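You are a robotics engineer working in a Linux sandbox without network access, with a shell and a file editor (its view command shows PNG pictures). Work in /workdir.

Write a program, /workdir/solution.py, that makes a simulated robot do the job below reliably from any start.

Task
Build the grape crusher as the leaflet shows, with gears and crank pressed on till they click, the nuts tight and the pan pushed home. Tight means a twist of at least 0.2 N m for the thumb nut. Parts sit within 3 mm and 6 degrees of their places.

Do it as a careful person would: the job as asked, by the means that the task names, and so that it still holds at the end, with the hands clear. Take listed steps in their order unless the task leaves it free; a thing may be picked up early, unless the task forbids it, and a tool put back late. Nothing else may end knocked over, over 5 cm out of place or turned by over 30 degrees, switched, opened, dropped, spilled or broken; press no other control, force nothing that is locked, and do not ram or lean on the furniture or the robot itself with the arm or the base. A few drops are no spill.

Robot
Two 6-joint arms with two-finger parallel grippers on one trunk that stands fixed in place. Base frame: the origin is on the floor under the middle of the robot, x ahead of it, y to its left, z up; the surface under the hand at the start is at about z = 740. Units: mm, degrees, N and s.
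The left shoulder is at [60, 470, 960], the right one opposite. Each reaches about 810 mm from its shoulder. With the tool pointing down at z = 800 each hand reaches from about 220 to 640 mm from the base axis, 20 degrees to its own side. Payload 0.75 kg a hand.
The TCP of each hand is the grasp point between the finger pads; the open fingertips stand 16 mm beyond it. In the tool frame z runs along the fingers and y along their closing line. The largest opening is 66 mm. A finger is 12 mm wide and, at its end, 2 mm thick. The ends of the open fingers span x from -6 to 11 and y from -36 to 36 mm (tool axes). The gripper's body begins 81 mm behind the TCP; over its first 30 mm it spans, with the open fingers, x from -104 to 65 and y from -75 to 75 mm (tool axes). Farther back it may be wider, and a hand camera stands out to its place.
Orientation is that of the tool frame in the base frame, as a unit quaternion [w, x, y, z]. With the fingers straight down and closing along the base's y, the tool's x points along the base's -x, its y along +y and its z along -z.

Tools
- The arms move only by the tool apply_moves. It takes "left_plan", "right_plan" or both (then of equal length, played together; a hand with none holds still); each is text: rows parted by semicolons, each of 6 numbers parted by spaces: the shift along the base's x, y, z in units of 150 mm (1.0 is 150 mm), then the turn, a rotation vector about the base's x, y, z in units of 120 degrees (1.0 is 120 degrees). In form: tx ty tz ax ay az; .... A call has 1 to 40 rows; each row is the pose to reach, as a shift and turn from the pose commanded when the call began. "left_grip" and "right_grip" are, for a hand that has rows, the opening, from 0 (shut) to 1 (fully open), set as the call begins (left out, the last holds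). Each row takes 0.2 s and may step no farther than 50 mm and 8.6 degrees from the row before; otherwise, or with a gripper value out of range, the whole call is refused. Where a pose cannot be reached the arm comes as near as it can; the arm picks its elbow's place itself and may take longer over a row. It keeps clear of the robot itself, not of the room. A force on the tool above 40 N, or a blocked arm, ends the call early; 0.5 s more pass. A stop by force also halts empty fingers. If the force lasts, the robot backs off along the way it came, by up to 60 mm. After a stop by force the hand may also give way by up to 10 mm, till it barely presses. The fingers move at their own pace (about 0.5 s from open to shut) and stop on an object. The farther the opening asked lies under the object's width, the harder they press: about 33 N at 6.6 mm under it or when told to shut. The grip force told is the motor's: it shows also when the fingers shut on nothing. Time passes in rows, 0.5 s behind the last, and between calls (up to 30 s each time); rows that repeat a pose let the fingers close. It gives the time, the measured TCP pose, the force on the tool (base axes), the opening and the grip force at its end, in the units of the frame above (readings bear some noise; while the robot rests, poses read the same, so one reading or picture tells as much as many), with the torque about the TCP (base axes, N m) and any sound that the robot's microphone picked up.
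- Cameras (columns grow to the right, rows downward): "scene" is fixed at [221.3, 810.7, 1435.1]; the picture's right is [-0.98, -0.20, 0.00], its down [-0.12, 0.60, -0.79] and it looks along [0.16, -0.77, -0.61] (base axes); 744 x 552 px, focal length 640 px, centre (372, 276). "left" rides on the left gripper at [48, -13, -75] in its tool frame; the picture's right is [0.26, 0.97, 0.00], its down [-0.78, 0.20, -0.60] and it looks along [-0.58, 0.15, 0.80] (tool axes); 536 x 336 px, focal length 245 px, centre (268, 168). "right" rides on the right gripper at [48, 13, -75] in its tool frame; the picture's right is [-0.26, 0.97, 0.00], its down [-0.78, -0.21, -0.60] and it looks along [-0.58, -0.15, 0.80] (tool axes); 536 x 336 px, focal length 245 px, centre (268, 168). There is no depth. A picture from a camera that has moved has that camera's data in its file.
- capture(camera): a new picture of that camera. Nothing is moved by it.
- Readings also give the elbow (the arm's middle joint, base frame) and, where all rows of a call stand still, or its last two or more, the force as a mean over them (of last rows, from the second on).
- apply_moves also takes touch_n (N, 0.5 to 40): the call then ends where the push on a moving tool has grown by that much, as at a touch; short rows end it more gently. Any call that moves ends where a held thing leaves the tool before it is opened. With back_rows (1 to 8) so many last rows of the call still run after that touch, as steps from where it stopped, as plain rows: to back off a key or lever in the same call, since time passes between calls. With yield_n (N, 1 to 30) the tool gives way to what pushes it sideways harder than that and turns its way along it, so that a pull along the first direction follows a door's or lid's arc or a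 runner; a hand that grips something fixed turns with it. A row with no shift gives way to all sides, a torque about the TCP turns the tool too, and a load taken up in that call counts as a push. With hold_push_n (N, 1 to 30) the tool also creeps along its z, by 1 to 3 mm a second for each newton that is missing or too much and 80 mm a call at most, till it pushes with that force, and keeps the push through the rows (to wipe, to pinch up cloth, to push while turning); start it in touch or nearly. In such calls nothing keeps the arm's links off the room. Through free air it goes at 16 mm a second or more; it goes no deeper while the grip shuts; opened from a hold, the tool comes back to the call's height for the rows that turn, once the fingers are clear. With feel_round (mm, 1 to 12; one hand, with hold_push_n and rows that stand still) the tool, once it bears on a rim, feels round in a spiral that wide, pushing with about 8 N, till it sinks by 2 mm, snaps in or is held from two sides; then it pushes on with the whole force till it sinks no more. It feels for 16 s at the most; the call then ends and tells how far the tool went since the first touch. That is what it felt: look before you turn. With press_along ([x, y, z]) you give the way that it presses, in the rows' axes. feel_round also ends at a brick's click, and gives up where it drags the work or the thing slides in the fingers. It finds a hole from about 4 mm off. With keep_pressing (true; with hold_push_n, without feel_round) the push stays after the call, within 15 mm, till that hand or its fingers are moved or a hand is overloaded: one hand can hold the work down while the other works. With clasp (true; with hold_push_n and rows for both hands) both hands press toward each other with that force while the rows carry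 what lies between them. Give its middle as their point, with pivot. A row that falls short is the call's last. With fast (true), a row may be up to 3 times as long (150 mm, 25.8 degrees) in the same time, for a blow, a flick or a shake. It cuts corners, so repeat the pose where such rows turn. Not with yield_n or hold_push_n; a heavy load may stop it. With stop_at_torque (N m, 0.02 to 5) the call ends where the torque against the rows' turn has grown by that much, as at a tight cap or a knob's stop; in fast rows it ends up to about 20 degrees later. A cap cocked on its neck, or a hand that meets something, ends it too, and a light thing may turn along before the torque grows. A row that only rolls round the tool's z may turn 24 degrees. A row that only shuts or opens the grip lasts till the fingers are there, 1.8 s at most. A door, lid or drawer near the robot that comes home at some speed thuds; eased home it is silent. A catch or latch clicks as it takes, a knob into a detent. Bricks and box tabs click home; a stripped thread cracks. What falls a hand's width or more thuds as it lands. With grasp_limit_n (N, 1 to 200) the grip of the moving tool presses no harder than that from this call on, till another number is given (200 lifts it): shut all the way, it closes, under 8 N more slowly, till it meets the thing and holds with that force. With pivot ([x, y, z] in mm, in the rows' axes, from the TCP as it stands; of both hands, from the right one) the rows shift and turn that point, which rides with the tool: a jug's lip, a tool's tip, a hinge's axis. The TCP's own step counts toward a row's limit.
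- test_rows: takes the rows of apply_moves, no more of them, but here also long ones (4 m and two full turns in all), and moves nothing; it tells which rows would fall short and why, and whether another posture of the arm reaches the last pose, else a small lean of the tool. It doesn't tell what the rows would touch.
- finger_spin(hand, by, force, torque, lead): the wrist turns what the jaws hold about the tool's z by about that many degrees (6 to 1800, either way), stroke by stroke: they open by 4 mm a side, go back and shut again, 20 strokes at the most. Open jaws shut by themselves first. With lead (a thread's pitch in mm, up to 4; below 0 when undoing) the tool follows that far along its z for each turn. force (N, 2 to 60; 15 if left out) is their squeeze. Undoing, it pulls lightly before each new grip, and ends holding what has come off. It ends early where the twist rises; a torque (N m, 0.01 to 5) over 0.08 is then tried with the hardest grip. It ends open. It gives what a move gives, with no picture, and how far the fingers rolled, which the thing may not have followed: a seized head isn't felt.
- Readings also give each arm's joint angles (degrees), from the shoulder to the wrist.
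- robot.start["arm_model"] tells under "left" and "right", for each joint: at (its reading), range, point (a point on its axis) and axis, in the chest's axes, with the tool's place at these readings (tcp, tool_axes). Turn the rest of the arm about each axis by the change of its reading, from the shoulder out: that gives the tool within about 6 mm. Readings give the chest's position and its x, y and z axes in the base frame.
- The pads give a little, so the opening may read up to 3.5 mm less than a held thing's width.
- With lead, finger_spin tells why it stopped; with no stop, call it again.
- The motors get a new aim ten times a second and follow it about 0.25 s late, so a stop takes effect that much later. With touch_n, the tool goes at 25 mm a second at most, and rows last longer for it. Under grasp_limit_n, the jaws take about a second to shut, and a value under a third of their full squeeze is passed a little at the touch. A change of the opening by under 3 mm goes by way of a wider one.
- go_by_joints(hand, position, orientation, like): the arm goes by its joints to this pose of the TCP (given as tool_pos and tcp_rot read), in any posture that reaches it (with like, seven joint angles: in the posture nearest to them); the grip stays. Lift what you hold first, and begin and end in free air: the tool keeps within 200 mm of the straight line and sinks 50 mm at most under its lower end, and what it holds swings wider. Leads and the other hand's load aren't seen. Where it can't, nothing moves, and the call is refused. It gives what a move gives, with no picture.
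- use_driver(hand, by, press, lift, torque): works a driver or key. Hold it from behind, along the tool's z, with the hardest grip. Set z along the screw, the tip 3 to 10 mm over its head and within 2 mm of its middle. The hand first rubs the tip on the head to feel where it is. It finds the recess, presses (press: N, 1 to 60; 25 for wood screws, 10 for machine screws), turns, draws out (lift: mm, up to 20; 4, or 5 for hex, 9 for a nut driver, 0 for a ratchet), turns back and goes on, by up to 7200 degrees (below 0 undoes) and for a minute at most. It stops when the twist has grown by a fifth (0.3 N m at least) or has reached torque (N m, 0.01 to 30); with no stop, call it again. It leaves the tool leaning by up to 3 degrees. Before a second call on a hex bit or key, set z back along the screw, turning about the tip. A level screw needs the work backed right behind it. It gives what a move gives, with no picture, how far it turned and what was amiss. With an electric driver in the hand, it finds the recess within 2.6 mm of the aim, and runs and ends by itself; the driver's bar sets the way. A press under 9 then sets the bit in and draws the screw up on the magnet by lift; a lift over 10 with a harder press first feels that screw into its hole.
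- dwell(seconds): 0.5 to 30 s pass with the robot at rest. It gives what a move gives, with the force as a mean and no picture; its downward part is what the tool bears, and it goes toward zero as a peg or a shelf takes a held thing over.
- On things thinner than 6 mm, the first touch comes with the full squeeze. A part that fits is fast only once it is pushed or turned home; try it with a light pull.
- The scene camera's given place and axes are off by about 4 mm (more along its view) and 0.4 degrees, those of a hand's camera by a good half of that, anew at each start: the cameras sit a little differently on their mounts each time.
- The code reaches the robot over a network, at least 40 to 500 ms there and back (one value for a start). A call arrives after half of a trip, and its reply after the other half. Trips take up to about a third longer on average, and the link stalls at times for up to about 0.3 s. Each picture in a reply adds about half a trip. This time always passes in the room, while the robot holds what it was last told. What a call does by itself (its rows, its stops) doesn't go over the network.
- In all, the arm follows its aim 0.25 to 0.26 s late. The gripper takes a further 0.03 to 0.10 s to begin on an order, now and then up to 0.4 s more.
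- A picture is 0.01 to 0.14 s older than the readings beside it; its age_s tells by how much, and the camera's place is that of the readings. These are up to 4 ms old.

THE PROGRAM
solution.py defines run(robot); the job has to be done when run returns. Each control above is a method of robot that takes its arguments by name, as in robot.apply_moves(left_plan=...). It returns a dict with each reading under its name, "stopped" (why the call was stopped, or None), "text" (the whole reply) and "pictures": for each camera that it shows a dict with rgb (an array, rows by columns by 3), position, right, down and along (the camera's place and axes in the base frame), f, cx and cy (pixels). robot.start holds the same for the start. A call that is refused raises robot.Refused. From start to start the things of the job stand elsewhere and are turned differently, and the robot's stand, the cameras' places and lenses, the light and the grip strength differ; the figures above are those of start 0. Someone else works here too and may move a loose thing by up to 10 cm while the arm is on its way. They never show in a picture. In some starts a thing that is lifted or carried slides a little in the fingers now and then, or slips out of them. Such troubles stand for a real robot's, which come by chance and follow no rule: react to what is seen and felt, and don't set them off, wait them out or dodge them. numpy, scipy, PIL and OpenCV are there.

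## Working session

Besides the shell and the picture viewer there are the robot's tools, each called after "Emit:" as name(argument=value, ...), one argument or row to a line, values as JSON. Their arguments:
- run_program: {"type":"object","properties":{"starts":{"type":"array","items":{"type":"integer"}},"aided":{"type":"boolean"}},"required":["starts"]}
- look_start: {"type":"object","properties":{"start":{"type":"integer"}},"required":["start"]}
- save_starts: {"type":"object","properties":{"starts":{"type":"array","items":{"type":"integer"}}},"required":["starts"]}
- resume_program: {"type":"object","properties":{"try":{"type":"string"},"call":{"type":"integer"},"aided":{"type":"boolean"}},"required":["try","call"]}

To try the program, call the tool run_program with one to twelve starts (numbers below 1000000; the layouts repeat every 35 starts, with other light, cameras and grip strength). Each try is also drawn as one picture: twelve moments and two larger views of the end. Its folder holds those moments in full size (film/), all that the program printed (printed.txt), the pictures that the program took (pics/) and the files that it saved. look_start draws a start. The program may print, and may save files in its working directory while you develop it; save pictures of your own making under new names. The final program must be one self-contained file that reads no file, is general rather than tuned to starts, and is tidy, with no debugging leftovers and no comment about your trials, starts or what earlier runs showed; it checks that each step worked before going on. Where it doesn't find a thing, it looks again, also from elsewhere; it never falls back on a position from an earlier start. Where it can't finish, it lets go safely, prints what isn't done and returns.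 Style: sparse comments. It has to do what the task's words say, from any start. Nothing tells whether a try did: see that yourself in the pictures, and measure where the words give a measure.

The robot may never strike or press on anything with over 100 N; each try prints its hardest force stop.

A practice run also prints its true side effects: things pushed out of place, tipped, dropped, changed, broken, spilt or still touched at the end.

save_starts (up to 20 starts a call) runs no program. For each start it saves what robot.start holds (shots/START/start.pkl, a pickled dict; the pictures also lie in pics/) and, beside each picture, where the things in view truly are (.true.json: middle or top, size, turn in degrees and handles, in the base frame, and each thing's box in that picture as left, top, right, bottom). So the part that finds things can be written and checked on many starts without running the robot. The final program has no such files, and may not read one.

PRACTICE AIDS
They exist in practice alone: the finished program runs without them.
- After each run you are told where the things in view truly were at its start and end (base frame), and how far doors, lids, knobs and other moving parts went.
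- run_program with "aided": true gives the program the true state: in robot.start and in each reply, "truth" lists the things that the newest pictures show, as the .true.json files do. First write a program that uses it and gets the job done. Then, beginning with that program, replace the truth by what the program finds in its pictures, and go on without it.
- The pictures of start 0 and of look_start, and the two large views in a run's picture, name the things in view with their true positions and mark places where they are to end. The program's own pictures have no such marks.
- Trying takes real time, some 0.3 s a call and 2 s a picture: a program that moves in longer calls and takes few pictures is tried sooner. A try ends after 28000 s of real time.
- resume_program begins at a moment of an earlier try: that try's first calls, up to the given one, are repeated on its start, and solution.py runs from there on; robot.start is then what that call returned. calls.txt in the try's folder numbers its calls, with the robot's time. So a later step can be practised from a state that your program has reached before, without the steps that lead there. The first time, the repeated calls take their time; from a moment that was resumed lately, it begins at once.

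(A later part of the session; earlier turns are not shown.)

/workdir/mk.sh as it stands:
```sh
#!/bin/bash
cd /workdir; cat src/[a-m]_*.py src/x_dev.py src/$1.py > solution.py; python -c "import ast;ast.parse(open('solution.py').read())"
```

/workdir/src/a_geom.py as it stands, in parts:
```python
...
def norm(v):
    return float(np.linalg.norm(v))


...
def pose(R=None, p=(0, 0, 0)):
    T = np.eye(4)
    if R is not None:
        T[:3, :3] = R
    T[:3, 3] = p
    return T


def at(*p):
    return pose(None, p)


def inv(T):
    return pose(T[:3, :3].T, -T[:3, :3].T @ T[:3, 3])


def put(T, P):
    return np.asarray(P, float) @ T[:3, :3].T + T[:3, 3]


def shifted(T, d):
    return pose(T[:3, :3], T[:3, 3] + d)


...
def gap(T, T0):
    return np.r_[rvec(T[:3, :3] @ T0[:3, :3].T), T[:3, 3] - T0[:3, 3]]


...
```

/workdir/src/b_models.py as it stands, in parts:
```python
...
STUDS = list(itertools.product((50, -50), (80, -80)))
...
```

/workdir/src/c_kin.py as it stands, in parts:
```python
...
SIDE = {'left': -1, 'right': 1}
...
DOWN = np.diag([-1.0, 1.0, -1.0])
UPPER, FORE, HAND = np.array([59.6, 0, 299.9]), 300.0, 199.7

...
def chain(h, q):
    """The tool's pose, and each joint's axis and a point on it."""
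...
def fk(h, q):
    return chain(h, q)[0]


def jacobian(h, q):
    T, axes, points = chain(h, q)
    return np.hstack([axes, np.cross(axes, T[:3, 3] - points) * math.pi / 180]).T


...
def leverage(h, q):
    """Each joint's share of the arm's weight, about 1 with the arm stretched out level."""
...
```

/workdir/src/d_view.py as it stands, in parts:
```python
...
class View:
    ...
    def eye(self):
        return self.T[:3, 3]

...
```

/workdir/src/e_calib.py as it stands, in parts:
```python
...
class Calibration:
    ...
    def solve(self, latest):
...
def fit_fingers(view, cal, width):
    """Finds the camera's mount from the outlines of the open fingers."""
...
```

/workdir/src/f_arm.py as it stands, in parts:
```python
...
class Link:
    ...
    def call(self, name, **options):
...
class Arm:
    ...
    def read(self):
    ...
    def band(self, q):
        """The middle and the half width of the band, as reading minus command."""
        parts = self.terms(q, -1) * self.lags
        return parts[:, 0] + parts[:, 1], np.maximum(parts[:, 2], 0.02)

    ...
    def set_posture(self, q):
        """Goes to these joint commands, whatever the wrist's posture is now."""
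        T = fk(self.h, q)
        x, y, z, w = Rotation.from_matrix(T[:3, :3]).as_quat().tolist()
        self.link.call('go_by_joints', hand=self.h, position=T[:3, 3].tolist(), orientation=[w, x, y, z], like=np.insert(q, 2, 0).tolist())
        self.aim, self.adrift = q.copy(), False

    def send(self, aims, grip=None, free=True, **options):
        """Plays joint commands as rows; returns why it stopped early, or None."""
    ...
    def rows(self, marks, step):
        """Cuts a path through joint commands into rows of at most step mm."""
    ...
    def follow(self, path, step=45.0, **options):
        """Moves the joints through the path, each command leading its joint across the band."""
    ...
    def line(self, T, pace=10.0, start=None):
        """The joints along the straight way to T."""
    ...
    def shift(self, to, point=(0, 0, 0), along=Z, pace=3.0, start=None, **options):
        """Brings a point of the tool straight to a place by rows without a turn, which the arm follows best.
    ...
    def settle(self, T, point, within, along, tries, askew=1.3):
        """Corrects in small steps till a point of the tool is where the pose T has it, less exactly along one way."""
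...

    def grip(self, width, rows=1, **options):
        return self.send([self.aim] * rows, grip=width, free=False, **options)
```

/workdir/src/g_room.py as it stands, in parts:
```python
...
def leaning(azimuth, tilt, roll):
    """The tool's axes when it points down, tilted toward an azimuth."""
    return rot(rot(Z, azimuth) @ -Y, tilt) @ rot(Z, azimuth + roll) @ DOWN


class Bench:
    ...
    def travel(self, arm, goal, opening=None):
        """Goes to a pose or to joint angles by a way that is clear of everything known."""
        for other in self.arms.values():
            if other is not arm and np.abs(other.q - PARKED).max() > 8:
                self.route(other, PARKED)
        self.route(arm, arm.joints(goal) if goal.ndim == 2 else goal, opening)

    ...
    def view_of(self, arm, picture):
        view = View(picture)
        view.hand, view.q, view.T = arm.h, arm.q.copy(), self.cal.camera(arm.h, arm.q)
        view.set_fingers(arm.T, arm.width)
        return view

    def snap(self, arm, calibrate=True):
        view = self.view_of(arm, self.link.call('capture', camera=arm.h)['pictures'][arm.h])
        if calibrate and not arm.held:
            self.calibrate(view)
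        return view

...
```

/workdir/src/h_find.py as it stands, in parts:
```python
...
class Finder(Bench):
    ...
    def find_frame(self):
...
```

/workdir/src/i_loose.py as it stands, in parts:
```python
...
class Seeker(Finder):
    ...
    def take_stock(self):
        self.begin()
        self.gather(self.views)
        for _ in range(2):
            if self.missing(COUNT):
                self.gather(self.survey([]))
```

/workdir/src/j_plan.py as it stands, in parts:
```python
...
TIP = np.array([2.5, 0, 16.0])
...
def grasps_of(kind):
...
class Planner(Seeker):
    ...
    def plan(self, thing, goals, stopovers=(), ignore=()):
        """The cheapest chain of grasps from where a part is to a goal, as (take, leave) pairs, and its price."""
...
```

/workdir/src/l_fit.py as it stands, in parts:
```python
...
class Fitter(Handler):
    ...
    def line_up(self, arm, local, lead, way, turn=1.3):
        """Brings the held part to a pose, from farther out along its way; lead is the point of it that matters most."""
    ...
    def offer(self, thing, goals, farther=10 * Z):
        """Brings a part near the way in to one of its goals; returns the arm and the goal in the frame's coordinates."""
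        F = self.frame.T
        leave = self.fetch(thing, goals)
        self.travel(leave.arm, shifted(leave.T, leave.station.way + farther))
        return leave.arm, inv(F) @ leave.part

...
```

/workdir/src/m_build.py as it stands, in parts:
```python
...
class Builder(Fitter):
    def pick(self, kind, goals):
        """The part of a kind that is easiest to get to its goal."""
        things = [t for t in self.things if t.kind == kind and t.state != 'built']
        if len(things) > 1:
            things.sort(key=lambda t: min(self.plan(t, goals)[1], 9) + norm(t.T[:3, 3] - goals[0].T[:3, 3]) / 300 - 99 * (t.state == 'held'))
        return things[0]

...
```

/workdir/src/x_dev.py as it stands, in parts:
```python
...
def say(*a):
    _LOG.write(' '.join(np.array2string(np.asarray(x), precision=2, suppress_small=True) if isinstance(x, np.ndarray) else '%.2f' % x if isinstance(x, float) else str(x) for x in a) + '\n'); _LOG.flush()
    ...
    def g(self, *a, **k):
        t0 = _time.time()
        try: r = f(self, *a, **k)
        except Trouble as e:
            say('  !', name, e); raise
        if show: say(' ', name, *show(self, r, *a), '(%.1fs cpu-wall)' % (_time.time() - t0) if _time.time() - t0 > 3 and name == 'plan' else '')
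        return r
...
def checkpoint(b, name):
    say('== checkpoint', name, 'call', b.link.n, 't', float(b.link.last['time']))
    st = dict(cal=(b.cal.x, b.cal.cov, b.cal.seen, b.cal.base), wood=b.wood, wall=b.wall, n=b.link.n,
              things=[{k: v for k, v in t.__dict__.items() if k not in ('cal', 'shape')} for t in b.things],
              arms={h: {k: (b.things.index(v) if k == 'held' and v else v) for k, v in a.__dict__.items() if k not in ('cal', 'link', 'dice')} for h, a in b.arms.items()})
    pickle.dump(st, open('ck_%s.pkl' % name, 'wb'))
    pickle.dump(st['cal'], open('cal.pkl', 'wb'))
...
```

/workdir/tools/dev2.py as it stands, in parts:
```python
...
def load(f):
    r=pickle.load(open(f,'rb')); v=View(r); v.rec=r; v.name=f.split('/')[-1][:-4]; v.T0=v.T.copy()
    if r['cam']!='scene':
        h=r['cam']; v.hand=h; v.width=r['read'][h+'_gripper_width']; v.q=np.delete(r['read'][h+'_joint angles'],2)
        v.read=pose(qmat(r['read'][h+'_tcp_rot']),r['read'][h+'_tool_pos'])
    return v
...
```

```bash
cd /workdir && cat tools/dev2.py | head -30; cat > tools/k1.py <<'E'
import sys; sys.path.insert(0,'tools')
from dev2 import *
import pickle
def moves(d):
    f=open(d+'/moves.pkl','rb'); out=[]
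    while True:
        try: out.append(pickle.load(f))
        except EOFError: return out
np.set_printoptions(precision=2,suppress=True,linewidth=200)
if __name__=='__main__':
  for d in sys.argv[1:]:
    M=moves(d)
    for h in SIDE:
        m=[x for x in M if x['h']==h and not x['k'] and not x['stop']]
        tau=[];e=[];lev=[]
        for x in m:
            T,axes,points=chain(h,x['q'])
            t=axes@x['M']+(np.cross(axes,T[:3,3]-points)@x['F'])/1000
            tau.append(t);e.append(x['aim']-x['q']);lev.append(leverage(h,x['q']))
        tau,e,lev=map(np.array,(tau,e,lev))
        print(d,h,len(m))
        for j in range(6):
            A=np.c_[e[:,j],lev[:,j],np.ones(len(e))]
            c=np.linalg.lstsq(A,tau[:,j],rcond=None)[0]
            print('  j',j,c,'res',np.std(A@c-tau[:,j]).round(3),'std',np.std(tau[:,j]).round(3), 'e std',np.std(e[:,j]).round(3))
E
python tools/k1.py runs/023_start9 runs/023_start14
```

```text
import pickle,sys,os,glob,time
sys.path.insert(0,'/workdir/tools')
for _f in sorted(glob.glob('/workdir/src/[a-m]_*.py')): exec(compile(open(_f).read(),_f,'exec'))
from PIL import Image, ImageDraw
from scipy.optimize import least_squares
np.set_printoptions(precision=2,suppress=True,linewidth=170)
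def qmat(q): return Rotation.from_quat([q[1],q[2],q[3],q[0]]).as_matrix()
def load(f):
    r=pickle.load(open(f,'rb')); v=View(r); v.rec=r; v.name=f.split('/')[-1][:-4]; v.T0=v.T.copy()
    if r['cam']!='scene':
        h=r['cam']; v.hand=h; v.width=r['read'][h+'_gripper_width']; v.q=np.delete(r['read'][h+'_joint angles'],2)
        v.read=pose(qmat(r['read'][h+'_tcp_rot']),r['read'][h+'_tool_pos'])
    return v
_s=open('/workdir/tools/dev.py').read()
exec(_s[_s.index('def overlay'):_s.index('def quickmask')]); exec(_s[_s.index('def multifit'):])
def crop_at(v,items,P,half,s):
    u,w=np.rint(v.project(P)).astype(int); return overlay(v,items,s,(u-half,w-half,u+half,w+half),v.w==536)
def shapefit(build,P0,views,T,sched,fixed=(),step=2,pw=.3,doubt=None,slack=(.15,.4),others=(),verbose=True):
    "build(p)->(solids,marks); one pose, per-view slack"
    ks=[k for k in P0 if k not in fixed]; p=dict(P0); T0=T.copy(); K=len(ks); off=np.zeros((len(views),6))
    L=np.linalg.inv(spread(5,5) if doubt is None else doubt); S=np.linalg.inv(spread(*slack))
    for sg in sched:
        so,mk=build(p); sh=Shape(so,step,mk)
        def pts(x):
            q=dict(p); q.update(zip(ks,x)); so,mk=build(q); V=np.vstack(list(so)+[m for m,_ in mk]); return V[sh.a]*(1-sh.t)+V[sh.b]*sh.t
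        x0=np.array([p[k] for k in ks],float); dP=np.array([(pts(x0+.01*e)-sh.P)/.01 for e in np.eye(K)]).reshape(K,len(sh.P),3)
        N=K+6+6*len(views); H=np.zeros((N,N)); g=np.zeros(N); rs=[]
        for j,v in enumerate(views):
            U=moved(T,off[j]); s=Sight(v,sh,U,others); b=slice(K+6+6*j,K+12+6*j); H[b,b]+=S; g[b]-=S@off[j]
            if len(s.i)<5: rs.append(0); continue
runs/023_start9 left 32
  j 0 [-1.41  0.   -0.16] res 0.393 std 0.437 e std 0.134
  j 1 [-3.43 -2.32 -1.65] res 1.418 std 2.625 e std 0.615
  j 2 [-2.15  6.43 -5.78] res 0.422 std 1.328 e std 0.55
  j 3 [-0.02  0.21 -0.09] res 0.141 std 0.146 e std 0.376
  j 4 [-0.75  0.44 -0.07] res 0.538 std 0.553 e std 0.168
  j 5 [-0.03  0.   -0.01] res 0.042 std 0.045 e std 0.516
runs/023_start9 right 59
  j 0 [-0.96  0.   -0.09] res 0.343 std 0.386 e std 0.185
  j 1 [-3.58 -5.57  0.13] res 1.631 std 2.667 e std 0.533
  j 2 [-2.75 -2.49 -0.02] res 0.769 std 1.395 e std 0.396
  j 3 [-0.06 -0.01 -0.08] res 0.116 std 0.118 e std 0.314
  j 4 [-0.47  0.    0.17] res 0.421 std 0.447 e std 0.32
  j 5 [-0.02  0.   -0.  ] res 0.037 std 0.039 e std 0.432
runs/023_start14 left 32
  j 0 [-0.73  0.   -0.06] res 0.422 std 0.456 e std 0.234
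  j 1 [-3.6  -4.45 -0.58] res 0.932 std 2.363 e std 0.582
  j 2 [-2.49  1.   -1.51] res 0.696 std 1.02 e std 0.28
  j 3 [ 0.07 -0.03 -0.04] res 0.112 std 0.12 e std 0.655
  j 4 [-1.02  0.39 -0.34] res 0.406 std 0.463 e std 0.216
  j 5 [-0.02  0.    0.  ] res 0.028 std 0.032 e std 0.757
runs/023_start14 right 59
  j 0 [-0.6   0.   -0.21] res 0.344 std 0.353 e std 0.137
  j 1 [-2.58 -5.04  0.66] res 1.492 std 2.044 e std 0.499
  j 2 [-2.36  1.67 -2.56] res 0.706 std 1.304 e std 0.486
  j 3 [-0.16  0.17 -0.07] res 0.1 std 0.129 e std 0.44
  j 4 [ 0.07 -0.11  0.31] res 0.448 std 0.449 e std 0.337
  j 5 [-0.02  0.   -0.01] res 0.029 std 0.031 e std 0.504
```

```bash
cd /workdir && cat > tools/k2.py <<'E'
from k1 import *
for d in sys.argv[1:]:
    M=moves(d)
    seqs=[];cur=[]
    for x in M:
        if len(x['aims'])==3 and not x['free'] and norm(gap(fk(x['h'],x['aim']),fk(x['h'],x['a0']))[:3])<1e-3: cur.append(x)
        else:
            if len(cur)>5: seqs.append(cur)
            cur=[]
    for s in seqs:
        h=s[0]['h']; tau=[];e=[]
        for x in s:
            T,axes,points=chain(h,x['q'])
            tau.append(axes@x['M']+(np.cross(axes,T[:3,3]-points)@x['F'])/1000);e.append(x['aim']-x['q'])
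        tau,e=np.array(tau),np.array(e)
        print(d,h,s[0]['q'])
        for j in range(6):
            A=np.c_[e[:,j],np.ones(len(e))]; c=np.linalg.lstsq(A,tau[:,j],rcond=None)[0]
            print('  j',j,c,'res',np.std(A@c-tau[:,j]).round(3),'std',np.std(tau[:,j]).round(3), 'e std',np.std(e[:,j]).round(3))
        if s is seqs[0] and d==sys.argv[1]:
            for t,ee,x in zip(tau,e,s): print(t,ee,x['F'],x['M'])
E
cd tools && python k2.py ../runs/023_start9 ../runs/023_start14 2>&1 | cut -c1-200
```

```text
../runs/023_start9 right [ 51.62  41.31  93.39 -50.81  22.99  77.32]
  j 0 [ 1.76 -0.28] res 0.304 std 0.315 e std 0.047
  j 1 [-2.44 -3.27] res 0.762 std 1.39 e std 0.476
  j 2 [-2.24 -1.57] res 0.358 std 0.669 e std 0.252
  j 3 [-0.25 -0.2 ] res 0.071 std 0.09 e std 0.218
  j 4 [-2.07  0.42] res 0.176 std 0.408 e std 0.178
  j 5 [-0.05  0.04] res 0.029 std 0.033 e std 0.296
[ 0.09 -0.4   0.41  0.12  0.26  0.06] [ 0.05 -0.45 -0.67 -0.64 -0.01  0.54] [-1.8 -1.4  1.6] [-0.04  0.06 -0.08]
[-0.46 -1.11 -0.36 -0.14  0.22 -0.04] [ 0.05 -0.37 -0.66 -0.45  0.09  0.83] [ 0.  -1.2  2.4] [-0.06 -0.02  0.01]
[-0.04 -1.23 -0.02 -0.04  0.28 -0.03] [ 0.05 -0.41 -0.66 -0.49  0.03  0.99] [-1.6 -1.7  3.2] [-0.09  0.03 -0.01]
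[-0.46 -2.02 -0.37 -0.12  0.37 -0.03] [ 0.05 -0.26 -0.64 -0.41  0.02  0.84] [-1.3 -2.5  4.7] [-0.05  0.01  0.  ]
[-0.68 -2.29  0.32 -0.05  0.78 -0.01] [ 0.05 -0.09 -0.64 -0.43  0.03  0.93] [-3.2 -4.9  6.3] [-0.08  0.02 -0.03]
[-0.11 -3.03  0.13 -0.03  0.67 -0.01] [ 0.05  0.06 -0.59 -0.52 -0.    1.02] [-4.6 -4.9  7.9] [-0.06  0.02 -0.02]
[-0.07 -4.19 -0.75 -0.13  0.54  0.  ] [ 0.03  0.15 -0.49 -0.41 -0.06  1.12] [-4.1 -4.2  9.7] [-0.08  0.02 -0.05]
[-0.33 -4.26 -1.05 -0.21  0.51 -0.03] [ 0.04  0.3  -0.46 -0.39 -0.1   0.91] [-3.  -3.8  9.5] [-0.1   0.02 -0.03]
[ 0.35 -4.93 -0.67 -0.13  0.62 -0.05] [ 0.04  0.45 -0.41 -0.44 -0.18  1.03] [-5.9 -5.  11.7] [-0.14  0.03 -0.03]
[-0.24 -4.67 -1.32 -0.23  0.4  -0.04] [ 0.06  0.23 -0.37 -0.09  0.01  0.63] [-2.9 -3.6 10.2] [-0.08  0.1   0.02]
[ 0.02 -3.81 -0.55 -0.08  0.45  0.01] [ 0.07 -0.   -0.26 -0.03  0.03  0.22] [-4.2 -4.2  8.9] [0.01 0.03 0.  ]
[-0.11 -3.41 -1.13 -0.2   0.2  -0.01] [ 0.08 -0.21 -0.24  0.28  0.16 -0.02] [-1.9 -2.2  7.1] [-0.01 -0.03  0.  ]
[-0.79 -2.49 -1.65 -0.27 -0.01  0.03] [ 0.12 -0.39 -0.18  0.    0.3   0.43] [ 1.7 -0.2  4.1] [ 0.02 -0.03 -0.03]
[-0.11 -2.05 -1.3  -0.16 -0.18  0.03] [ 0.16 -0.59 -0.06 -0.35  0.33  0.65] [0.5 0.2 3.4] [ 0.07 -0.02  0.01]
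[ 0.26 -1.99 -1.82 -0.19 -0.48  0.03] [ 0.16 -0.78 -0.04 -0.24  0.42  0.47] [1.4 2.1 2.6] [ 0.06 -0.03 -0.01]
[-0.17 -1.02 -1.13 -0.12 -0.29  0.04] [ 0.15 -0.94 -0.03 -0.38  0.37  0.56] [1.6 1.2 1. ] [ 0.09 -0.03  0.  ]
[ 0.31 -0.96 -1.09 -0.06 -0.42  0.06] [ 0.16 -1.13  0.01 -0.37  0.36  0.54] [0.9 1.7 0.9] [ 0.11 -0.02  0.  ]
[ 0.22 -1.03 -1.69 -0.2  -0.61  0.02] [ 0.13 -1.27  0.   -0.38  0.3   0.5 ] [2.5 3.1 0.3] [ 0.07 -0.08  0.  ]
../runs/023_start9 left [ 48.37  40.26  96.3  -45.9   14.96  64.61]
  j 0 [ 6.79 -0.75] res 0.284 std 0.343 e std 0.028
  j 1 [-2.89 -4.2 ] res 0.758 std 1.681 e std 0.519
  j 2 [-1.92 -1.67] res 0.331 std 0.828 e std 0.395
  j 3 [ 0.06 -0.17] res 0.063 std 0.065 e std 0.26
  j 4 [-2.23 -0.33] res 0.307 std 0.475 e std 0.162
  j 5 [-0.08 -0.01] res 0.024 std 0.04 e std 0.411
../runs/023_start9 right [38.31 42.17 63.36  1.32 55.7  -0.97]
  j 0 [ 5.24 -1.99] res 0.235 std 0.308 e std 0.038
  j 1 [-4.31 -5.36] res 1.556 std 2.117 e std 0.333
  j 2 [-2.82 -2.65] res 0.481 std 0.951 e std 0.29
  j 3 [ 0.39 -0.22] res 0.078 std 0.079 e std 0.035
  j 4 [-0.24  0.17] res 0.322 std 0.338 e std 0.42
  j 5 [ 0.2  -0.05] res 0.016 std 0.018 e std 0.047
../runs/023_start14 right [ 52.04  42.03  92.47 -52.87  23.68  76.11]
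  j 0 [ 5.4  -0.24] res 0.28 std 0.327 e std 0.031
  j 1 [-1.88 -2.72] res 0.721 std 1.196 e std 0.509
  j 2 [-2.19 -1.73] res 0.371 std 0.576 e std 0.202
  j 3 [-0.12 -0.08] res 0.053 std 0.067 e std 0.348
  j 4 [-1.77  0.23] res 0.171 std 0.393 e std 0.2
  j 5 [-0.04 -0.02] res 0.021 std 0.027 e std 0.426
../runs/023_start14 left [ 49.68  38.73  99.06 -47.82  11.69  68.9 ]
  j 0 [ 0.82 -0.44] res 0.387 std 0.39 e std 0.061
  j 1 [-3.05 -4.15] res 0.35 std 1.576 e std 0.504
  j 2 [-1.59 -1.36] res 0.389 std 0.505 e std 0.202
  j 3 [-0.01 -0.15] res 0.041 std 0.041 e std 0.329
  j 4 [-1.33 -0.46] res 0.138 std 0.318 e std 0.216
  j 5 [-0.02 -0.  ] res 0.023 std 0.024 e std 0.373
../runs/023_start14 right [38.87 42.61 62.88 -0.77 56.09 -2.46]
  j 0 [ 0.12 -0.31] res 0.297 std 0.298 e std 0.118
  j 1 [-6.59 -5.89] res 0.704 std 2.04 e std 0.291
  j 2 [-3.71 -1.11] res 0.708 std 1.278 e std 0.287
  j 3 [-0.42 -0.08] res 0.087 std 0.089 e std 0.047
  j 4 [0.38 0.32] res 0.329 std 0.351 e std 0.321
  j 5 [ 0.03 -0.02] res 0.012 std 0.013 e std 0.047
```

```bash
cd /workdir && cat > src/t9.py <<'E'

def run(robot):
    b = Builder(robot)
    for h, arm in b.arms.items():
        fit_fingers(b.view_of(arm, b.link.last['pictures'][h]), b.cal, arm.width)
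    for arm in b.arms.values(): arm.set_posture(arm.q)
    b.views, b.wood = [], {}
    b.find_frame()
    F = b.frame.T
    h = 'right'
    arm = b.arms[h]
    R = F[:3, :3] @ leaning(0, 15, 0)
    T = pose(R, put(F, [0, -88, 103]) - R @ TIP)
    b.travel(arm, shifted(T, 35 * Z), 22)
    arm.follow(arm.line(shifted(T, 6 * Z)))
    arm.shift(put(T, TIP), TIP)
    arm.settle(T, TIP, 0.7, Z, 2)
    arm.grip(0)
    say('width', arm.width, arm.q)
    a0 = arm.q - arm.band(arm.q)[0]
    for j, amp in enumerate((3, 1.6, 1.2, 1.2, 2, 4)):
        for s in (0, 0.33, 0.66, 1, 0.66, 0.33, 0, -0.33, -0.66, -1, -0.66, -0.33, 0):
            a = a0 + np.eye(6)[j] * amp * s
            arm.send(arm.rows([a], 20) + [a] * 6, free=False)
            T_, axes, points = chain(h, arm.q)
            say(j, float(s * amp), 'e', arm.aim - arm.q, 'tau', axes @ arm.torque + np.cross(axes, T_[:3, 3] - points) @ arm.force / 1000, 'F', arm.force, 'p', put(inv(F) @ arm.T, TIP))
    arm.grip(22)
    arm.follow(arm.line(shifted(T, 30 * Z)), free=False)
E
./mk.sh t9
```

```text
(no output)
```

Emit:
run_program(
  starts=[9],
  aided=true,
)

```text
start 9: the program ran to its end; ended at 237 s after 103 calls; force stops 0; side effects: none; picture: runs/024_start9/film.png
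truly, at the start (base frame, mm): mash pan middle [363.0, 454.0, 773.0], turned -3.0 degrees; bearing block middle [291.0, 40.0, 748.0], turned -92.0 degrees; bearing block middle [398.0, -54.0, 748.0], turned -119.0 degrees; bearing block middle [373.0, 136.0, 748.0], turned 26.0 degrees; bearing block middle [533.0, 130.0, 748.0], turned -22.0 degrees; short shaft roller middle [454.0, -194.0, 776.0], turned -90.0 degrees; long shaft roller middle [444.0, -264.0, 776.0], turned -90.0 degrees; clamp bar middle [649.0, -172.0, 749.0], turned -90.0 degrees; clamp bar middle [559.0, -468.0, 749.0], turned -20.0 degrees; hopper middle [587.0, 362.0, 776.0], turned -103.0 degrees; gear middle [502.0, -330.0, 795.0], turned -90.0 degrees; gear middle [502.0, -394.0, 795.0], turned -90.0 degrees; crank middle [413.0, 254.0, 798.0], turned -97.0 degrees; thumb nut middle [697.0, -256.0, 748.0], turned 110.0 degrees; thumb nut middle [316.0, -375.0, 748.0], turned 0.0 degrees; thumb nut middle [301.0, -188.0, 748.0], turned -58.0 degrees
truly, at the end (base frame, mm): mash pan middle [363.0, 454.0, 773.0], turned -3.0 degrees; bearing block middle [291.0, 40.0, 748.0], turned -92.0 degrees; bearing block middle [398.0, -54.0, 748.0], turned -119.0 degrees; bearing block middle [373.0, 136.0, 748.0], turned 26.0 degrees; bearing block middle [533.0, 130.0, 748.0], turned -22.0 degrees; short shaft roller middle [454.0, -194.0, 776.0], turned -90.0 degrees; long shaft roller middle [444.0, -264.0, 776.0], turned -90.0 degrees; clamp bar middle [649.0, -172.0, 749.0], turned -90.0 degrees; clamp bar middle [559.0, -468.0, 749.0], turned -20.0 degrees; hopper middle [587.0, 362.0, 776.0], turned -103.0 degrees; gear middle [502.0, -330.0, 795.0], turned -90.0 degrees; gear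 middle [502.0, -394.0, 795.0], turned -90.0 degrees; crank middle [413.0, 254.0, 798.0], turned -97.0 degrees; thumb nut middle [697.0, -256.0, 748.0], turned 110.0 degrees; thumb nut middle [316.0, -375.0, 748.0], turned 0.0 degrees; thumb nut middle [301.0, -188.0, 748.0], turned -58.0 degrees
```

```bash
cd /workdir && grep -v "view\|cal " runs/024_start9/log.txt | cut -c1-200
```

```text
width 7.80 [41.93 50.71 49.32 -9.41 70.06 45.5 ]
0 0.00 e [-0.03 -1.42 -0.7   0.07 -0.03 -0.02] tau [ 0.1   0.35 -0.44 -0.01 -0.57 -0.1 ] F [ 2.8  2.3 -1. ] p [ -0.2  -87.72 100.37]
0 0.99 e [ 0.95 -1.36 -0.79  0.09  0.04 -0.04] tau [-1.54  0.21 -0.6  -0.38 -0.61 -0.02] F [ 5.   0.7 -0.8] p [ -0.24 -87.76 100.47]
0 1.98 e [ 1.86 -1.24 -1.08  0.37  0.28 -0.  ] tau [-1.51 -1.49 -2.11 -0.45 -1.28  0.01] F [7.2 2.6 1.5] p [ -0.28 -87.85 100.41]
0 3.00 e [ 2.87 -1.18 -1.19  0.4   0.34 -0.05] tau [-3.82  0.08 -0.99 -1.1  -0.93  0.02] F [ 8.6 -1.2 -1. ] p [ -0.41 -87.87 100.51]
0 1.98 e [ 1.84 -1.18 -1.2   0.44  0.4  -0.07] tau [-1.57 -0.75 -1.45 -0.59 -1.    0.07] F [6.  1.7 0.4] p [ -0.25 -87.83 100.44]
0 0.99 e [ 0.86 -1.23 -1.08  0.38  0.27 -0.04] tau [-1.68  3.21  2.56 -0.29  0.87  0.06] F [-1.9 -5.1 -5. ] p [ -0.39 -87.74 100.5 ]
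0 0.00 e [-0.05 -1.32 -0.9   0.16  0.17  0.01] tau [ 0.49 -0.43 -0.21  0.11  0.05 -0.03] F [-0.4  0.7  0.9] p [ -0.18 -87.71 100.39]
0 -0.99 e [-0.99 -1.35 -0.82 -0.02  0.13  0.  ] tau [ 1.01 -0.28  0.04  0.17  0.13 -0.11] F [-1.9  0.4  0.6] p [ -0.12 -87.59 100.37]
0 -1.98 e [-1.88 -1.36 -0.78 -0.36  0.1   0.09] tau [ 1.95  2.74  2.11  0.54  0.63 -0.17] F [-4.7  0.  -4.2] p [ -0.2  -87.57 100.35]
0 -3.00 e [-2.79 -1.4  -0.68 -0.7   0.05  0.19] tau [ 3.53  2.07  1.77  0.97  0.63 -0.19] F [-6.5  1.9 -3. ] p [ -0.15 -87.52 100.3 ]
0 -1.98 e [-1.77 -1.45 -0.58 -0.71 -0.12  0.2 ] tau [ 2.38  2.63  2.27  0.8   0.85 -0.15] F [-6.1 -0.2 -3.8] p [ -0.33 -87.7  100.27]
0 -0.99 e [-0.77 -1.41 -0.63 -0.71 -0.1   0.21] tau [ 0.94  1.04  0.58  0.22  0.05 -0.11] F [-0.9  1.1 -1.7] p [ -0.35 -87.82 100.36]
0 0.00 e [ 0.14 -1.39 -0.7  -0.43 -0.03  0.16] tau [ 0.09  0.9   0.33  0.1  -0.03 -0.07] F [ 1.   0.9 -1.4] p [ -0.23 -87.79 100.44]
1 0.00 e [ 0.13 -1.38 -0.71 -0.43 -0.03  0.16] tau [ 0.1   0.71  0.24  0.09 -0.04 -0.08] F [ 0.9  0.8 -1.1] p [ -0.32 -87.77 100.44]
1 0.53 e [ 0.1  -0.72 -1.   -0.28  0.29  0.16] tau [ 0.34 -3.34 -2.68 -0.06 -0.93 -0.05] F [3.5 3.5 5.1] p [ -0.15 -87.75 100.37]
1 1.06 e [ 0.01 -0.22 -0.98 -0.03  0.25  0.23] tau [ 0.24 -0.88  0.45  0.17  0.88  0.02] F [-4.1 -2.8  2.3] p [ -0.18 -87.73 100.37]
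1 1.60 e [-0.02  0.06 -0.46  0.06 -0.25  0.24] tau [ 0.06 -2.52  0.45  0.07  1.64 -0.01] F [-7.8 -6.3  5.7] p [ -0.09 -87.8  100.35]
1 1.06 e [-0.03 -0.52 -0.39  0.05 -0.31  0.23] tau [ 0.24 -1.47  0.39  0.01  1.03 -0.01] F [-5.5 -4.   3.3] p [ -0.17 -87.69 100.37]
1 0.53 e [-0.01 -1.06 -0.35 -0.04 -0.37  0.19] tau [-0.51 -0.06  0.51 -0.26  0.52 -0.03] F [-1.8 -2.6  0.5] p [ -0.25 -87.75 100.33]
1 0.00 e [ 0.01 -1.59 -0.34 -0.1  -0.35  0.21] tau [-0.79  0.31  0.4  -0.3   0.19 -0.02] F [-0.3 -2.  -0.5] p [ -0.18 -87.65 100.35]
1 -0.53 e [-0.01 -2.14 -0.28 -0.04 -0.46  0.19] tau [-0.8   4.14  2.59 -0.05  0.44  0.01] F [-0.8 -2.4 -6.9] p [ -0.28 -87.79 100.43]
1 -1.06 e [ 0.04 -2.66 -0.27 -0.19 -0.46  0.17] tau [ 0.12  4.64  1.94  0.12 -0.41 -0.02] F [ 2.2  2.  -8.4] p [ -0.32 -87.77 100.41]
1 -1.60 e [ 0.05 -3.16 -0.37 -0.2  -0.39  0.17] tau [ 0.11  4.26  0.66  0.15 -1.43 -0.06] F [ 7.   5.8 -8.5] p [ -0.35 -87.82 100.41]
1 -1.06 e [ 0.06 -2.31 -0.99 -0.19  0.24  0.21] tau [-0.06  3.18  1.01 -0.06 -0.57 -0.06] F [ 3.1  2.3 -6. ] p [ -0.27 -87.8  100.36]
1 -0.53 e [ 0.06 -1.78 -0.99 -0.19  0.23  0.21] tau [-0.41  2.8   0.83 -0.02 -0.46  0.01] F [ 3.6  2.1 -5.1] p [ -0.28 -87.8  100.45]
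1 0.00 e [ 0.05 -1.26 -0.98 -0.19  0.23  0.21] tau [-0.02  2.73  2.15 -0.08  0.75 -0.1 ] F [-2.7 -2.4 -4.1] p [ -0.29 -87.71 100.45]
2 0.00 e [ 0.05 -1.29 -0.91 -0.19  0.17  0.21] tau [ 0.11  2.69  2.37  0.02  0.99 -0.06] F [-3.9 -3.  -3.8] p [ -0.27 -87.7  100.47]
2 0.40 e [ 0.06 -1.3  -0.5  -0.19  0.16  0.22] tau [-0.29  2.05  1.38  0.    0.29 -0.01] F [-1.  -1.5 -3.4] p [ -0.24 -87.77 100.45]
2 0.79 e [ 0.02 -1.12 -0.5  -0.03  0.54  0.12] tau [ 0.35 -2.17 -2.75  0.   -1.57  0.  ] F [6.3 5.9 2.5] p [ -0.2  -87.77 100.38]
2 1.20 e [ 0.04 -1.01 -0.3  -0.08  0.74  0.22] tau [ 0.3  -2.99 -3.18 -0.15 -1.58  0.02] F [6.2 5.8 3.9] p [ -0.21 -87.82 100.38]
2 0.79 e [ 0.04 -1.01 -0.71 -0.08  0.74  0.22] tau [ 0.23 -0.05 -0.3  -0.04 -0.33  0.01] F [ 0.6  1.  -0.3] p [ -0.21 -87.82 100.38]
2 0.40 e [ 0.03 -1.05 -1.   -0.09  0.63  0.22] tau [-0.44  1.42  0.75  0.01  0.09  0.  ] F [ 0.8 -0.3 -2.3] p [ -0.3  -87.7  100.51]
2 0.00 e [ 0.03 -1.21 -1.08 -0.1   0.31  0.16] tau [-0.64  3.87  2.96  0.    0.95  0.06] F [-3.1 -3.8 -6. ] p [ -0.31 -87.76 100.48]
2 -0.40 e [ 0.02 -1.47 -0.96 -0.12 -0.19  0.21] tau [-0.32  1.9   1.68  0.09  0.81 -0.08] F [-1.9 -2.4 -2.4] p [ -0.34 -87.8  100.43]
2 -0.79 e [ 0.04 -1.77 -0.77 -0.2  -0.72  0.2 ] tau [ 0.53  0.81  0.86  0.19  0.55 -0.11] F [-1.8 -0.5 -0.7] p [ -0.3  -87.75 100.29]
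2 -1.20 e [ 0.07 -1.75 -1.21 -0.28 -0.67  0.23] tau [-0.32  1.62  1.33  0.07  0.67 -0.1 ] F [-0.8 -1.5 -1.9] p [ -0.24 -87.68 100.3 ]
2 -0.79 e [ 0.04 -1.77 -0.74 -0.2  -0.76  0.2 ] tau [-0.4   3.16  3.4   0.18  1.79 -0.09] F [-6.5 -6.4 -3.9] p [ -0.31 -87.76 100.4 ]
2 -0.40 e [ 0.02 -1.72 -0.45 -0.13 -0.65  0.16] tau [-0.25  0.98  1.03 -0.03  0.47 -0.04] F [-2.  -2.3 -1.4] p [ -0.23 -87.72 100.41]
2 0.00 e [ 0.01 -1.35 -0.84 -0.03  0.14  0.15] tau [ 0.14 -2.   -2.09 -0.05 -1.01 -0.05] F [4.3 3.7 2.7] p [ -0.1  -87.68 100.38]
3 0.00 e [ 0.01 -1.33 -0.88 -0.03  0.17  0.15] tau [ 0.31 -1.17 -1.72  0.03 -1.04 -0.06] F [4.6 4.3 1.3] p [ -0.13 -87.71 100.37]
3 0.40 e [ 0.05 -1.3  -0.9   0.23  0.16  0.18] tau [-0.32  2.16  1.31 -0.17  0.17 -0.04] F [-0.4 -1.1 -3.7] p [ -0.26 -87.74 100.45]
3 0.79 e [ 0.16 -1.29 -0.88  0.26  0.15  0.3 ] tau [-0.63  1.27  0.76 -0.42  0.09 -0.12] F [ 0.3 -1.3 -2.2] p [ -0.31 -87.74 100.42]
3 1.20 e [ 0.28 -1.33 -0.77  0.3   0.08  0.41] tau [-0.52  1.86  1.45 -0.36  0.5  -0.13] F [-1.2 -2.3 -2.8] p [ -0.29 -87.71 100.4 ]
3 0.79 e [ 0.29 -1.28 -0.87 -0.11  0.15  0.41] tau [-0.13 -0.25 -0.61 -0.13 -0.33 -0.09] F [2.7 1.8 0.4] p [ -0.33 -87.74 100.4 ]
3 0.40 e [ 0.22 -1.27 -0.9  -0.31  0.17  0.49] tau [ 0.24  0.17 -0.81  0.04 -0.79 -0.06] F [ 3.9  3.6 -0.8] p [ -0.38 -87.72 100.42]
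3 0.00 e [ 0.16 -1.28 -0.91 -0.53  0.17  0.41] tau [-0.12  0.75 -0.38 -0.03 -0.65 -0.04] F [ 3.8  2.8 -1.7] p [ -0.34 -87.74 100.44]
3 -0.40 e [ 0.12 -1.28 -0.91 -0.78  0.17  0.35] tau [ 0.44  0.69 -0.19  0.22 -0.44  0.02] F [ 2.2  2.8 -1.4] p [ -0.29 -87.77 100.46]
3 -0.79 e [-0.06 -1.25 -1.04 -0.61  0.28  0.1 ] tau [ 0.88 -0.7  -1.14  0.39 -0.73  0.04] F [2.4 3.9 0.7] p [ -0.25 -87.75 100.39]
3 -1.20 e [-0.13 -1.26 -1.03 -0.83  0.25  0.08] tau [-0.46  1.7   1.28  0.29  0.38  0.14] F [-1.2 -1.8 -2.7] p [ -0.27 -87.73 100.51]
3 -0.79 e [-0.15 -1.28 -1.   -0.36  0.2   0.06] tau [-0.28  2.05  1.14  0.2   0.06  0.09] F [-0.1 -0.6 -3.6] p [ -0.31 -87.8  100.49]
3 -0.40 e [-0.12 -1.24 -1.1  -0.03  0.31 -0.01] tau [ 0.61 -0.79 -1.47  0.08 -1.08  0.06] F [3.5 4.3 0.4] p [ -0.29 -87.76 100.39]
3 0.00 e [-0.07 -1.37 -0.79  0.19 -0.01  0.01] tau [ 0.05  0.6  -0.25  0.1  -0.52 -0.04] F [ 2.6  2.1 -1.4] p [ -0.37 -87.79 100.46]
4 0.00 e [-0.07 -1.37 -0.79  0.19 -0.01  0.01] tau [-0.44  0.4  -0.17 -0.11 -0.32 -0.02] F [ 2.3  0.9 -0.9] p [ -0.37 -87.79 100.46]
4 0.66 e [-0.04 -1.32 -0.87  0.1   0.73  0.05] tau [ 0.46 -1.32 -2.4  -0.1  -1.75 -0.02] F [6.3 6.1 0.7] p [ -0.34 -87.84 100.47]
4 1.32 e [-0.03 -1.29 -0.91  0.07  1.4   0.06] tau [ 0.57  0.42 -2.18  0.1  -2.37  0.01] F [ 9.3  8.8 -2.8] p [ -0.44 -87.93 100.59]
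4 2.00 e [-0.01 -1.42 -0.49 -0.3   0.69 -0.18] tau [-0.29  2.73  1.36  0.2  -0.14  0.14] F [ 0.2 -0.3 -5.1] p [ -3.56 -89.69 100.57]
4 1.32 e [-0.01 -1.45 -0.43 -0.31 -0.03 -0.26] tau [ 0.13  1.85  0.88  0.23 -0.15  0.06] F [ 0.   0.3 -3.5] p [ -3.54 -89.59 100.57]
4 0.66 e [ 0.   -1.38 -0.61 -0.32 -0.43 -0.25] tau [ 0.3  -1.55 -0.99  0.19 -0.15  0.22] F [0.2 1.3 2.6] p [ -3.31 -89.47 100.4 ]
4 0.00 e [ 0.01 -1.35 -0.67 -0.32 -1.02 -0.25] tau [-0.27 -1.84 -0.14  0.13  0.89  0.14] F [-3.1 -2.8  4.1] p [ -3.25 -89.5  100.38]
4 -0.66 e [-0.01 -1.35 -0.71 -0.25 -1.58 -0.2 ] tau [ 0.2  -0.11  1.7   0.44  1.89  0.11] F [-7.1 -5.1  2.1] p [ -3.09 -89.35 100.3 ]
4 -1.32 e [ 0.01 -1.4  -0.67 -0.21 -2.   -0.22] tau [-0.58 -1.81  0.97  0.02  2.04  0.05] F [-6.9 -6.7  5.2] p [ -2.16 -88.97 100.09]
4 -2.00 e [ 0.05 -1.4  -0.68 -0.32 -2.6  -0.24] tau [-0.5  -0.94  2.38 -0.02  3.04  0.06] F [-10.8  -9.6   4.6] p [ -1.94 -88.85 100.09]
4 -1.32 e [ 0.09 -1.33 -0.8  -0.32 -1.75 -0.14] tau [-0.12 -0.9   1.57  0.07  2.11  0.  ] F [-8.  -6.7  3.6] p [ -1.56 -88.96 100.21]
4 -0.66 e [ 0.06 -1.34 -0.77 -0.23 -1.14 -0.17] tau [ 0.39 -1.24  0.76  0.32  1.38  0.06] F [-6.3 -4.2  3.4] p [ -1.6  -89.04 100.29]
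4 0.00 e [ 0.06 -1.33 -0.79 -0.23 -0.49 -0.17] tau [-0.42 -0.74  0.01 -0.05  0.43  0.08] F [-1.2 -1.7  1.7] p [ -1.67 -89.11 100.3 ]
5 0.00 e [ 0.06 -1.32 -0.82 -0.23 -0.48 -0.17] tau [-0.43 -0.53  0.15 -0.    0.51  0.09] F [-1.1 -1.6  1.5] p [ -1.69 -89.13 100.32]
5 1.32 e [ 0.02 -1.31 -0.82 -0.09 -0.46  0.7 ] tau [-0.44  1.42  2.07 -0.04  1.34 -0.29] F [-4.4 -5.2 -1.2] p [ -1.61 -89.04 100.42]
5 2.64 e [ 0.02 -1.32 -0.81 -0.08 -0.45  0.99] tau [-0.19  1.24  2.01 -0.14  1.38 -0.41] F [-4.7 -5.1 -0.8] p [ -1.52 -89.02 100.42]
5 4.00 e [ 0.03 -1.33 -0.8  -0.06 -0.47  1.08] tau [-0.51  0.6   1.53 -0.27  1.19 -0.42] F [-3.8 -5.1  0.1] p [ -1.44 -89.08 100.42]
5 2.64 e [-0.01 -1.32 -0.81  0.05 -0.45  0.  ] tau [-0.35 -0.47  0.13 -0.13  0.45 -0.15] F [-0.7 -1.6  1.4] p [ -1.39 -89.1  100.44]
5 1.32 e [ 0.02 -1.36 -0.71 -0.06 -0.54  0.24] tau [-0.49  3.18  3.36 -0.08  1.68 -0.18] F [-6.2 -6.5 -4.1] p [ -1.45 -89.06 100.53]
5 0.00 e [ 0.04 -1.35 -0.76 -0.1  -0.43 -0.38] tau [ 0.51 -1.48 -0.68  0.13  0.15 -0.07] F [-0.6  0.5  2.9] p [ -1.29 -88.99 100.42]
5 -1.32 e [ 0.05 -1.35 -0.74 -0.16 -0.44 -1.07] tau [-0.24  1.42  1.34  0.22  0.59  0.31] F [-2.7 -2.1 -2.1] p [ -1.31 -88.96 100.43]
5 -2.64 e [ 0.1  -1.4  -0.62 -0.32 -0.54 -0.79] tau [-0.31  2.94  3.11  0.21  1.63  0.34] F [-6.5 -5.2 -3.8] p [ -1.27 -88.96 100.52]
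5 -4.00 e [ 0.08 -1.19 -1.07 -0.23 -0.05 -0.99] tau [ 0.25 -2.23 -1.88  0.28 -0.66  0.44] F [2.1 3.2 3.3] p [ -1.09 -88.91 100.45]
5 -2.64 e [ 0.1  -1.21 -0.99 -0.3  -0.16  0.29] tau [-0.28  1.62  1.64  0.04  0.81  0.18] F [-3.2 -2.8 -2.2] p [ -1.25 -88.95 100.51]
5 -1.32 e [ 0.08 -1.19 -1.08 -0.17 -0.06 -0.27] tau [-0.03 -0.43 -0.67  0.15 -0.37  0.15] F [1.9 1.8 0.5] p [ -1.05 -89.03 100.44]
5 0.00 e [ 0.1  -1.22 -0.98 -0.24 -0.2   0.17] tau [-0.31  2.59  2.39  0.02  1.07  0.06] F [-3.9 -3.7 -3.6] p [ -1.17 -89.08 100.5 ]
```

```bash
cd /workdir && cp -r src old/src_ctx5 && python - <<'E'
import re
s=open('src/f_arm.py').read()
s=s.replace('''    def grip(self, width, rows=1, **options):''','''    def slide(self, goal, point, way, pace=4.0, within=0.7):
        """Moves a point of the tool along a way till it is at a goal or is held up; returns how much of the way is left."""
        left, stalls = (goal - put(self.T, point)) @ way, 0
        while left > within and stalls < 2:
            step, before = np.clip(left, 1.5, pace), left
            if self.shift(goal - way * (left - step), point, way, free=False):
                stalls = 2
            left = (goal - put(self.T, point)) @ way
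            stalls = stalls + 1 if before - left < 0.3 * step else 0
        return left

    def lead(self, force, point):
        """How far the commands must be ahead of the joints for a point of the tool to push with a force."""
        T, axes, points = chain(self.h, self.q)
        return np.cross(axes, put(T, point) - points) @ force / 1000 / STIFFNESS

    def push(self, force, point, way, rest=3, **options):
        """Leans with a force on what a point of the tool touches, ready to follow it along a way."""
        middle, half = self.band(self.q)
        rate = np.linalg.solve(jacobian(self.h, self.q), np.r_[0, 0, 0, way])
        aim = self.q - middle + half * np.clip(rate / 0.02, -1, 1) + self.lead(force, point)
        return self.send(self.rows([aim], 10) + [aim] * rest, free=False, **options)

    def relax(self):
        return self.send(self.rows([self.q - self.band(self.q)[0]], 20), free=False)

    def grip(self, width, rows=1, **options):''')
open('src/f_arm.py','w').write(s)
s=open('src/c_kin.py').read()
s=s.replace("UPPER, FORE, HAND =","STIFFNESS = np.array([1.15, 3.5, 2.8, 1.1, 1.2, 0.38])  # N m a degree\nUPPER, FORE, HAND =")
open('src/c_kin.py','w').write(s)
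s=open('src/m_build.py').read()
s=s.replace("min(self.plan(t, goals)[1], 9) +","min(self.plan(t, goals)[1], 12) +")
open('src/m_build.py','w').write(s)
E
cat > src/t10.py <<'E'

def truths(b, name):
    return [(t.get('middle'), t.get('turn')) for t in b.link.truth if name in t['name']] if b.link.truth else None

def run(robot):
    import traceback
    b = Builder(robot)
    b.take_stock()
    checkpoint(b, 'stock')
    b.grasp_lists['nut'] = [g for g in grasps_of('nut') if g[0][2, 2] < -0.999]
    goals = [b.goal(at(x, y, 150), 20 * Z) for x, y in STUDS]
    nut = b.pick('nut', goals)
    arm, local = b.offer(nut, goals)
    say('local', local[:3, 3])
    lead = -8 * Z
    F = b.line_up(arm, shifted(local, 3 * Z), lead, -Z)
    point, goal = put(arm.hold, lead), put(F @ local, lead)
    for k in range(3):
        left = arm.slide(goal - Z * 14, point, -Z, 2.5)
        say('slid', float(left), gap(inv(F) @ arm.T @ arm.hold, local), arm.force)
        v = b.snap(arm); say(b.link.truth and [t for t in b.link.truth if 'nut' in str(t)])
        if left < 12.5: break
        arm.shift(goal + 2 * Z, point, Z); arm.settle(shifted(F @ local @ inv(arm.hold), 2 * Z), point, 0.4, Z, 3, 9)
    checkpoint(b, 'on')
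    for k in range(8):
        r = b.link.call('finger_spin', hand=arm.h, by=360 if k < 2 else 720, force=15, torque=0.3, lead=1.25)
        say(r['text'][:1500])
        say('tool', put(inv(F) @ arm.T, TIP), arm.force, arm.torque)
        v = b.snap(arm); say(b.link.truth and [t for t in b.link.truth if 'nut' in str(t)])
        if r['stopped']: break
E
./mk.sh t10; cat shots/9/pics/*scene.true.json | head -c 1500
```

```text
{"time_s": 0.0, "things": [{"name": "mash pan", "centre": [363.0, 454.0, 773.0], "size": [89.0, 124.0, 44.0], "yaw": -3.0, "tilt": 0, "foot_top_z": [751.0, 795.0], "box": [308, 411, 381, 497]}, {"name": "bearing block", "centre": [291.0, 40.0, 748.0], "size": [28.0, 18.0, 17.0], "yaw": -92.0, "tilt": 0, "foot_top_z": [740.0, 757.0], "box": [441, 253, 454, 270]}, {"name": "bearing block", "centre": [398.0, -54.0, 748.0], "size": [28.0, 18.0, 17.0], "yaw": -119.0, "tilt": 0, "foot_top_z": [740.0, 757.0], "box": [401, 205, 416, 221]}, {"name": "bearing block", "centre": [373.0, 136.0, 748.0], "size": [28.0, 18.0, 17.0], "yaw": 26.0, "tilt": 0, "foot_top_z": [740.0, 757.0]}, {"name": "bearing block", "centre": [533.0, 130.0, 748.0], "size": [28.0, 18.0, 17.0], "yaw": -22.0, "tilt": 0, "foot_top_z": [740.0, 757.0]}, {"name": "short shaft roller", "centre": [454.0, -194.0, 776.0], "size": [40.0, 40.0, 131.0], "yaw": -90.0, "tilt": 90, "foot_top_z": [753.0, 799.0], "box": [372, 138, 430, 163]}, {"name": "long shaft roller", "centre": [444.0, -264.0, 776.0], "size": [40.0, 40.0, 151.0], "yaw": -90.0, "tilt": 90, "foot_top_z": [753.0, 799.0], "box": [381, 116, 447, 141]}, {"name": "clamp bar", "centre": [649.0, -172.0, 749.0], "size": [180.0, 14.0, 18.0], "yaw": -90.0, "tilt": 0, "foot_top_z": [740.0, 758.0], "box": [298, 117, 331, 177]}, {"name": "clamp bar",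 "centre": [559.0, -468.0, 749.0], "size": [180.0, 14.0, 18.0], "yaw": -20.0, "tilt": 0, "foot_top_z": [740.0, 758.0], "box": [
```

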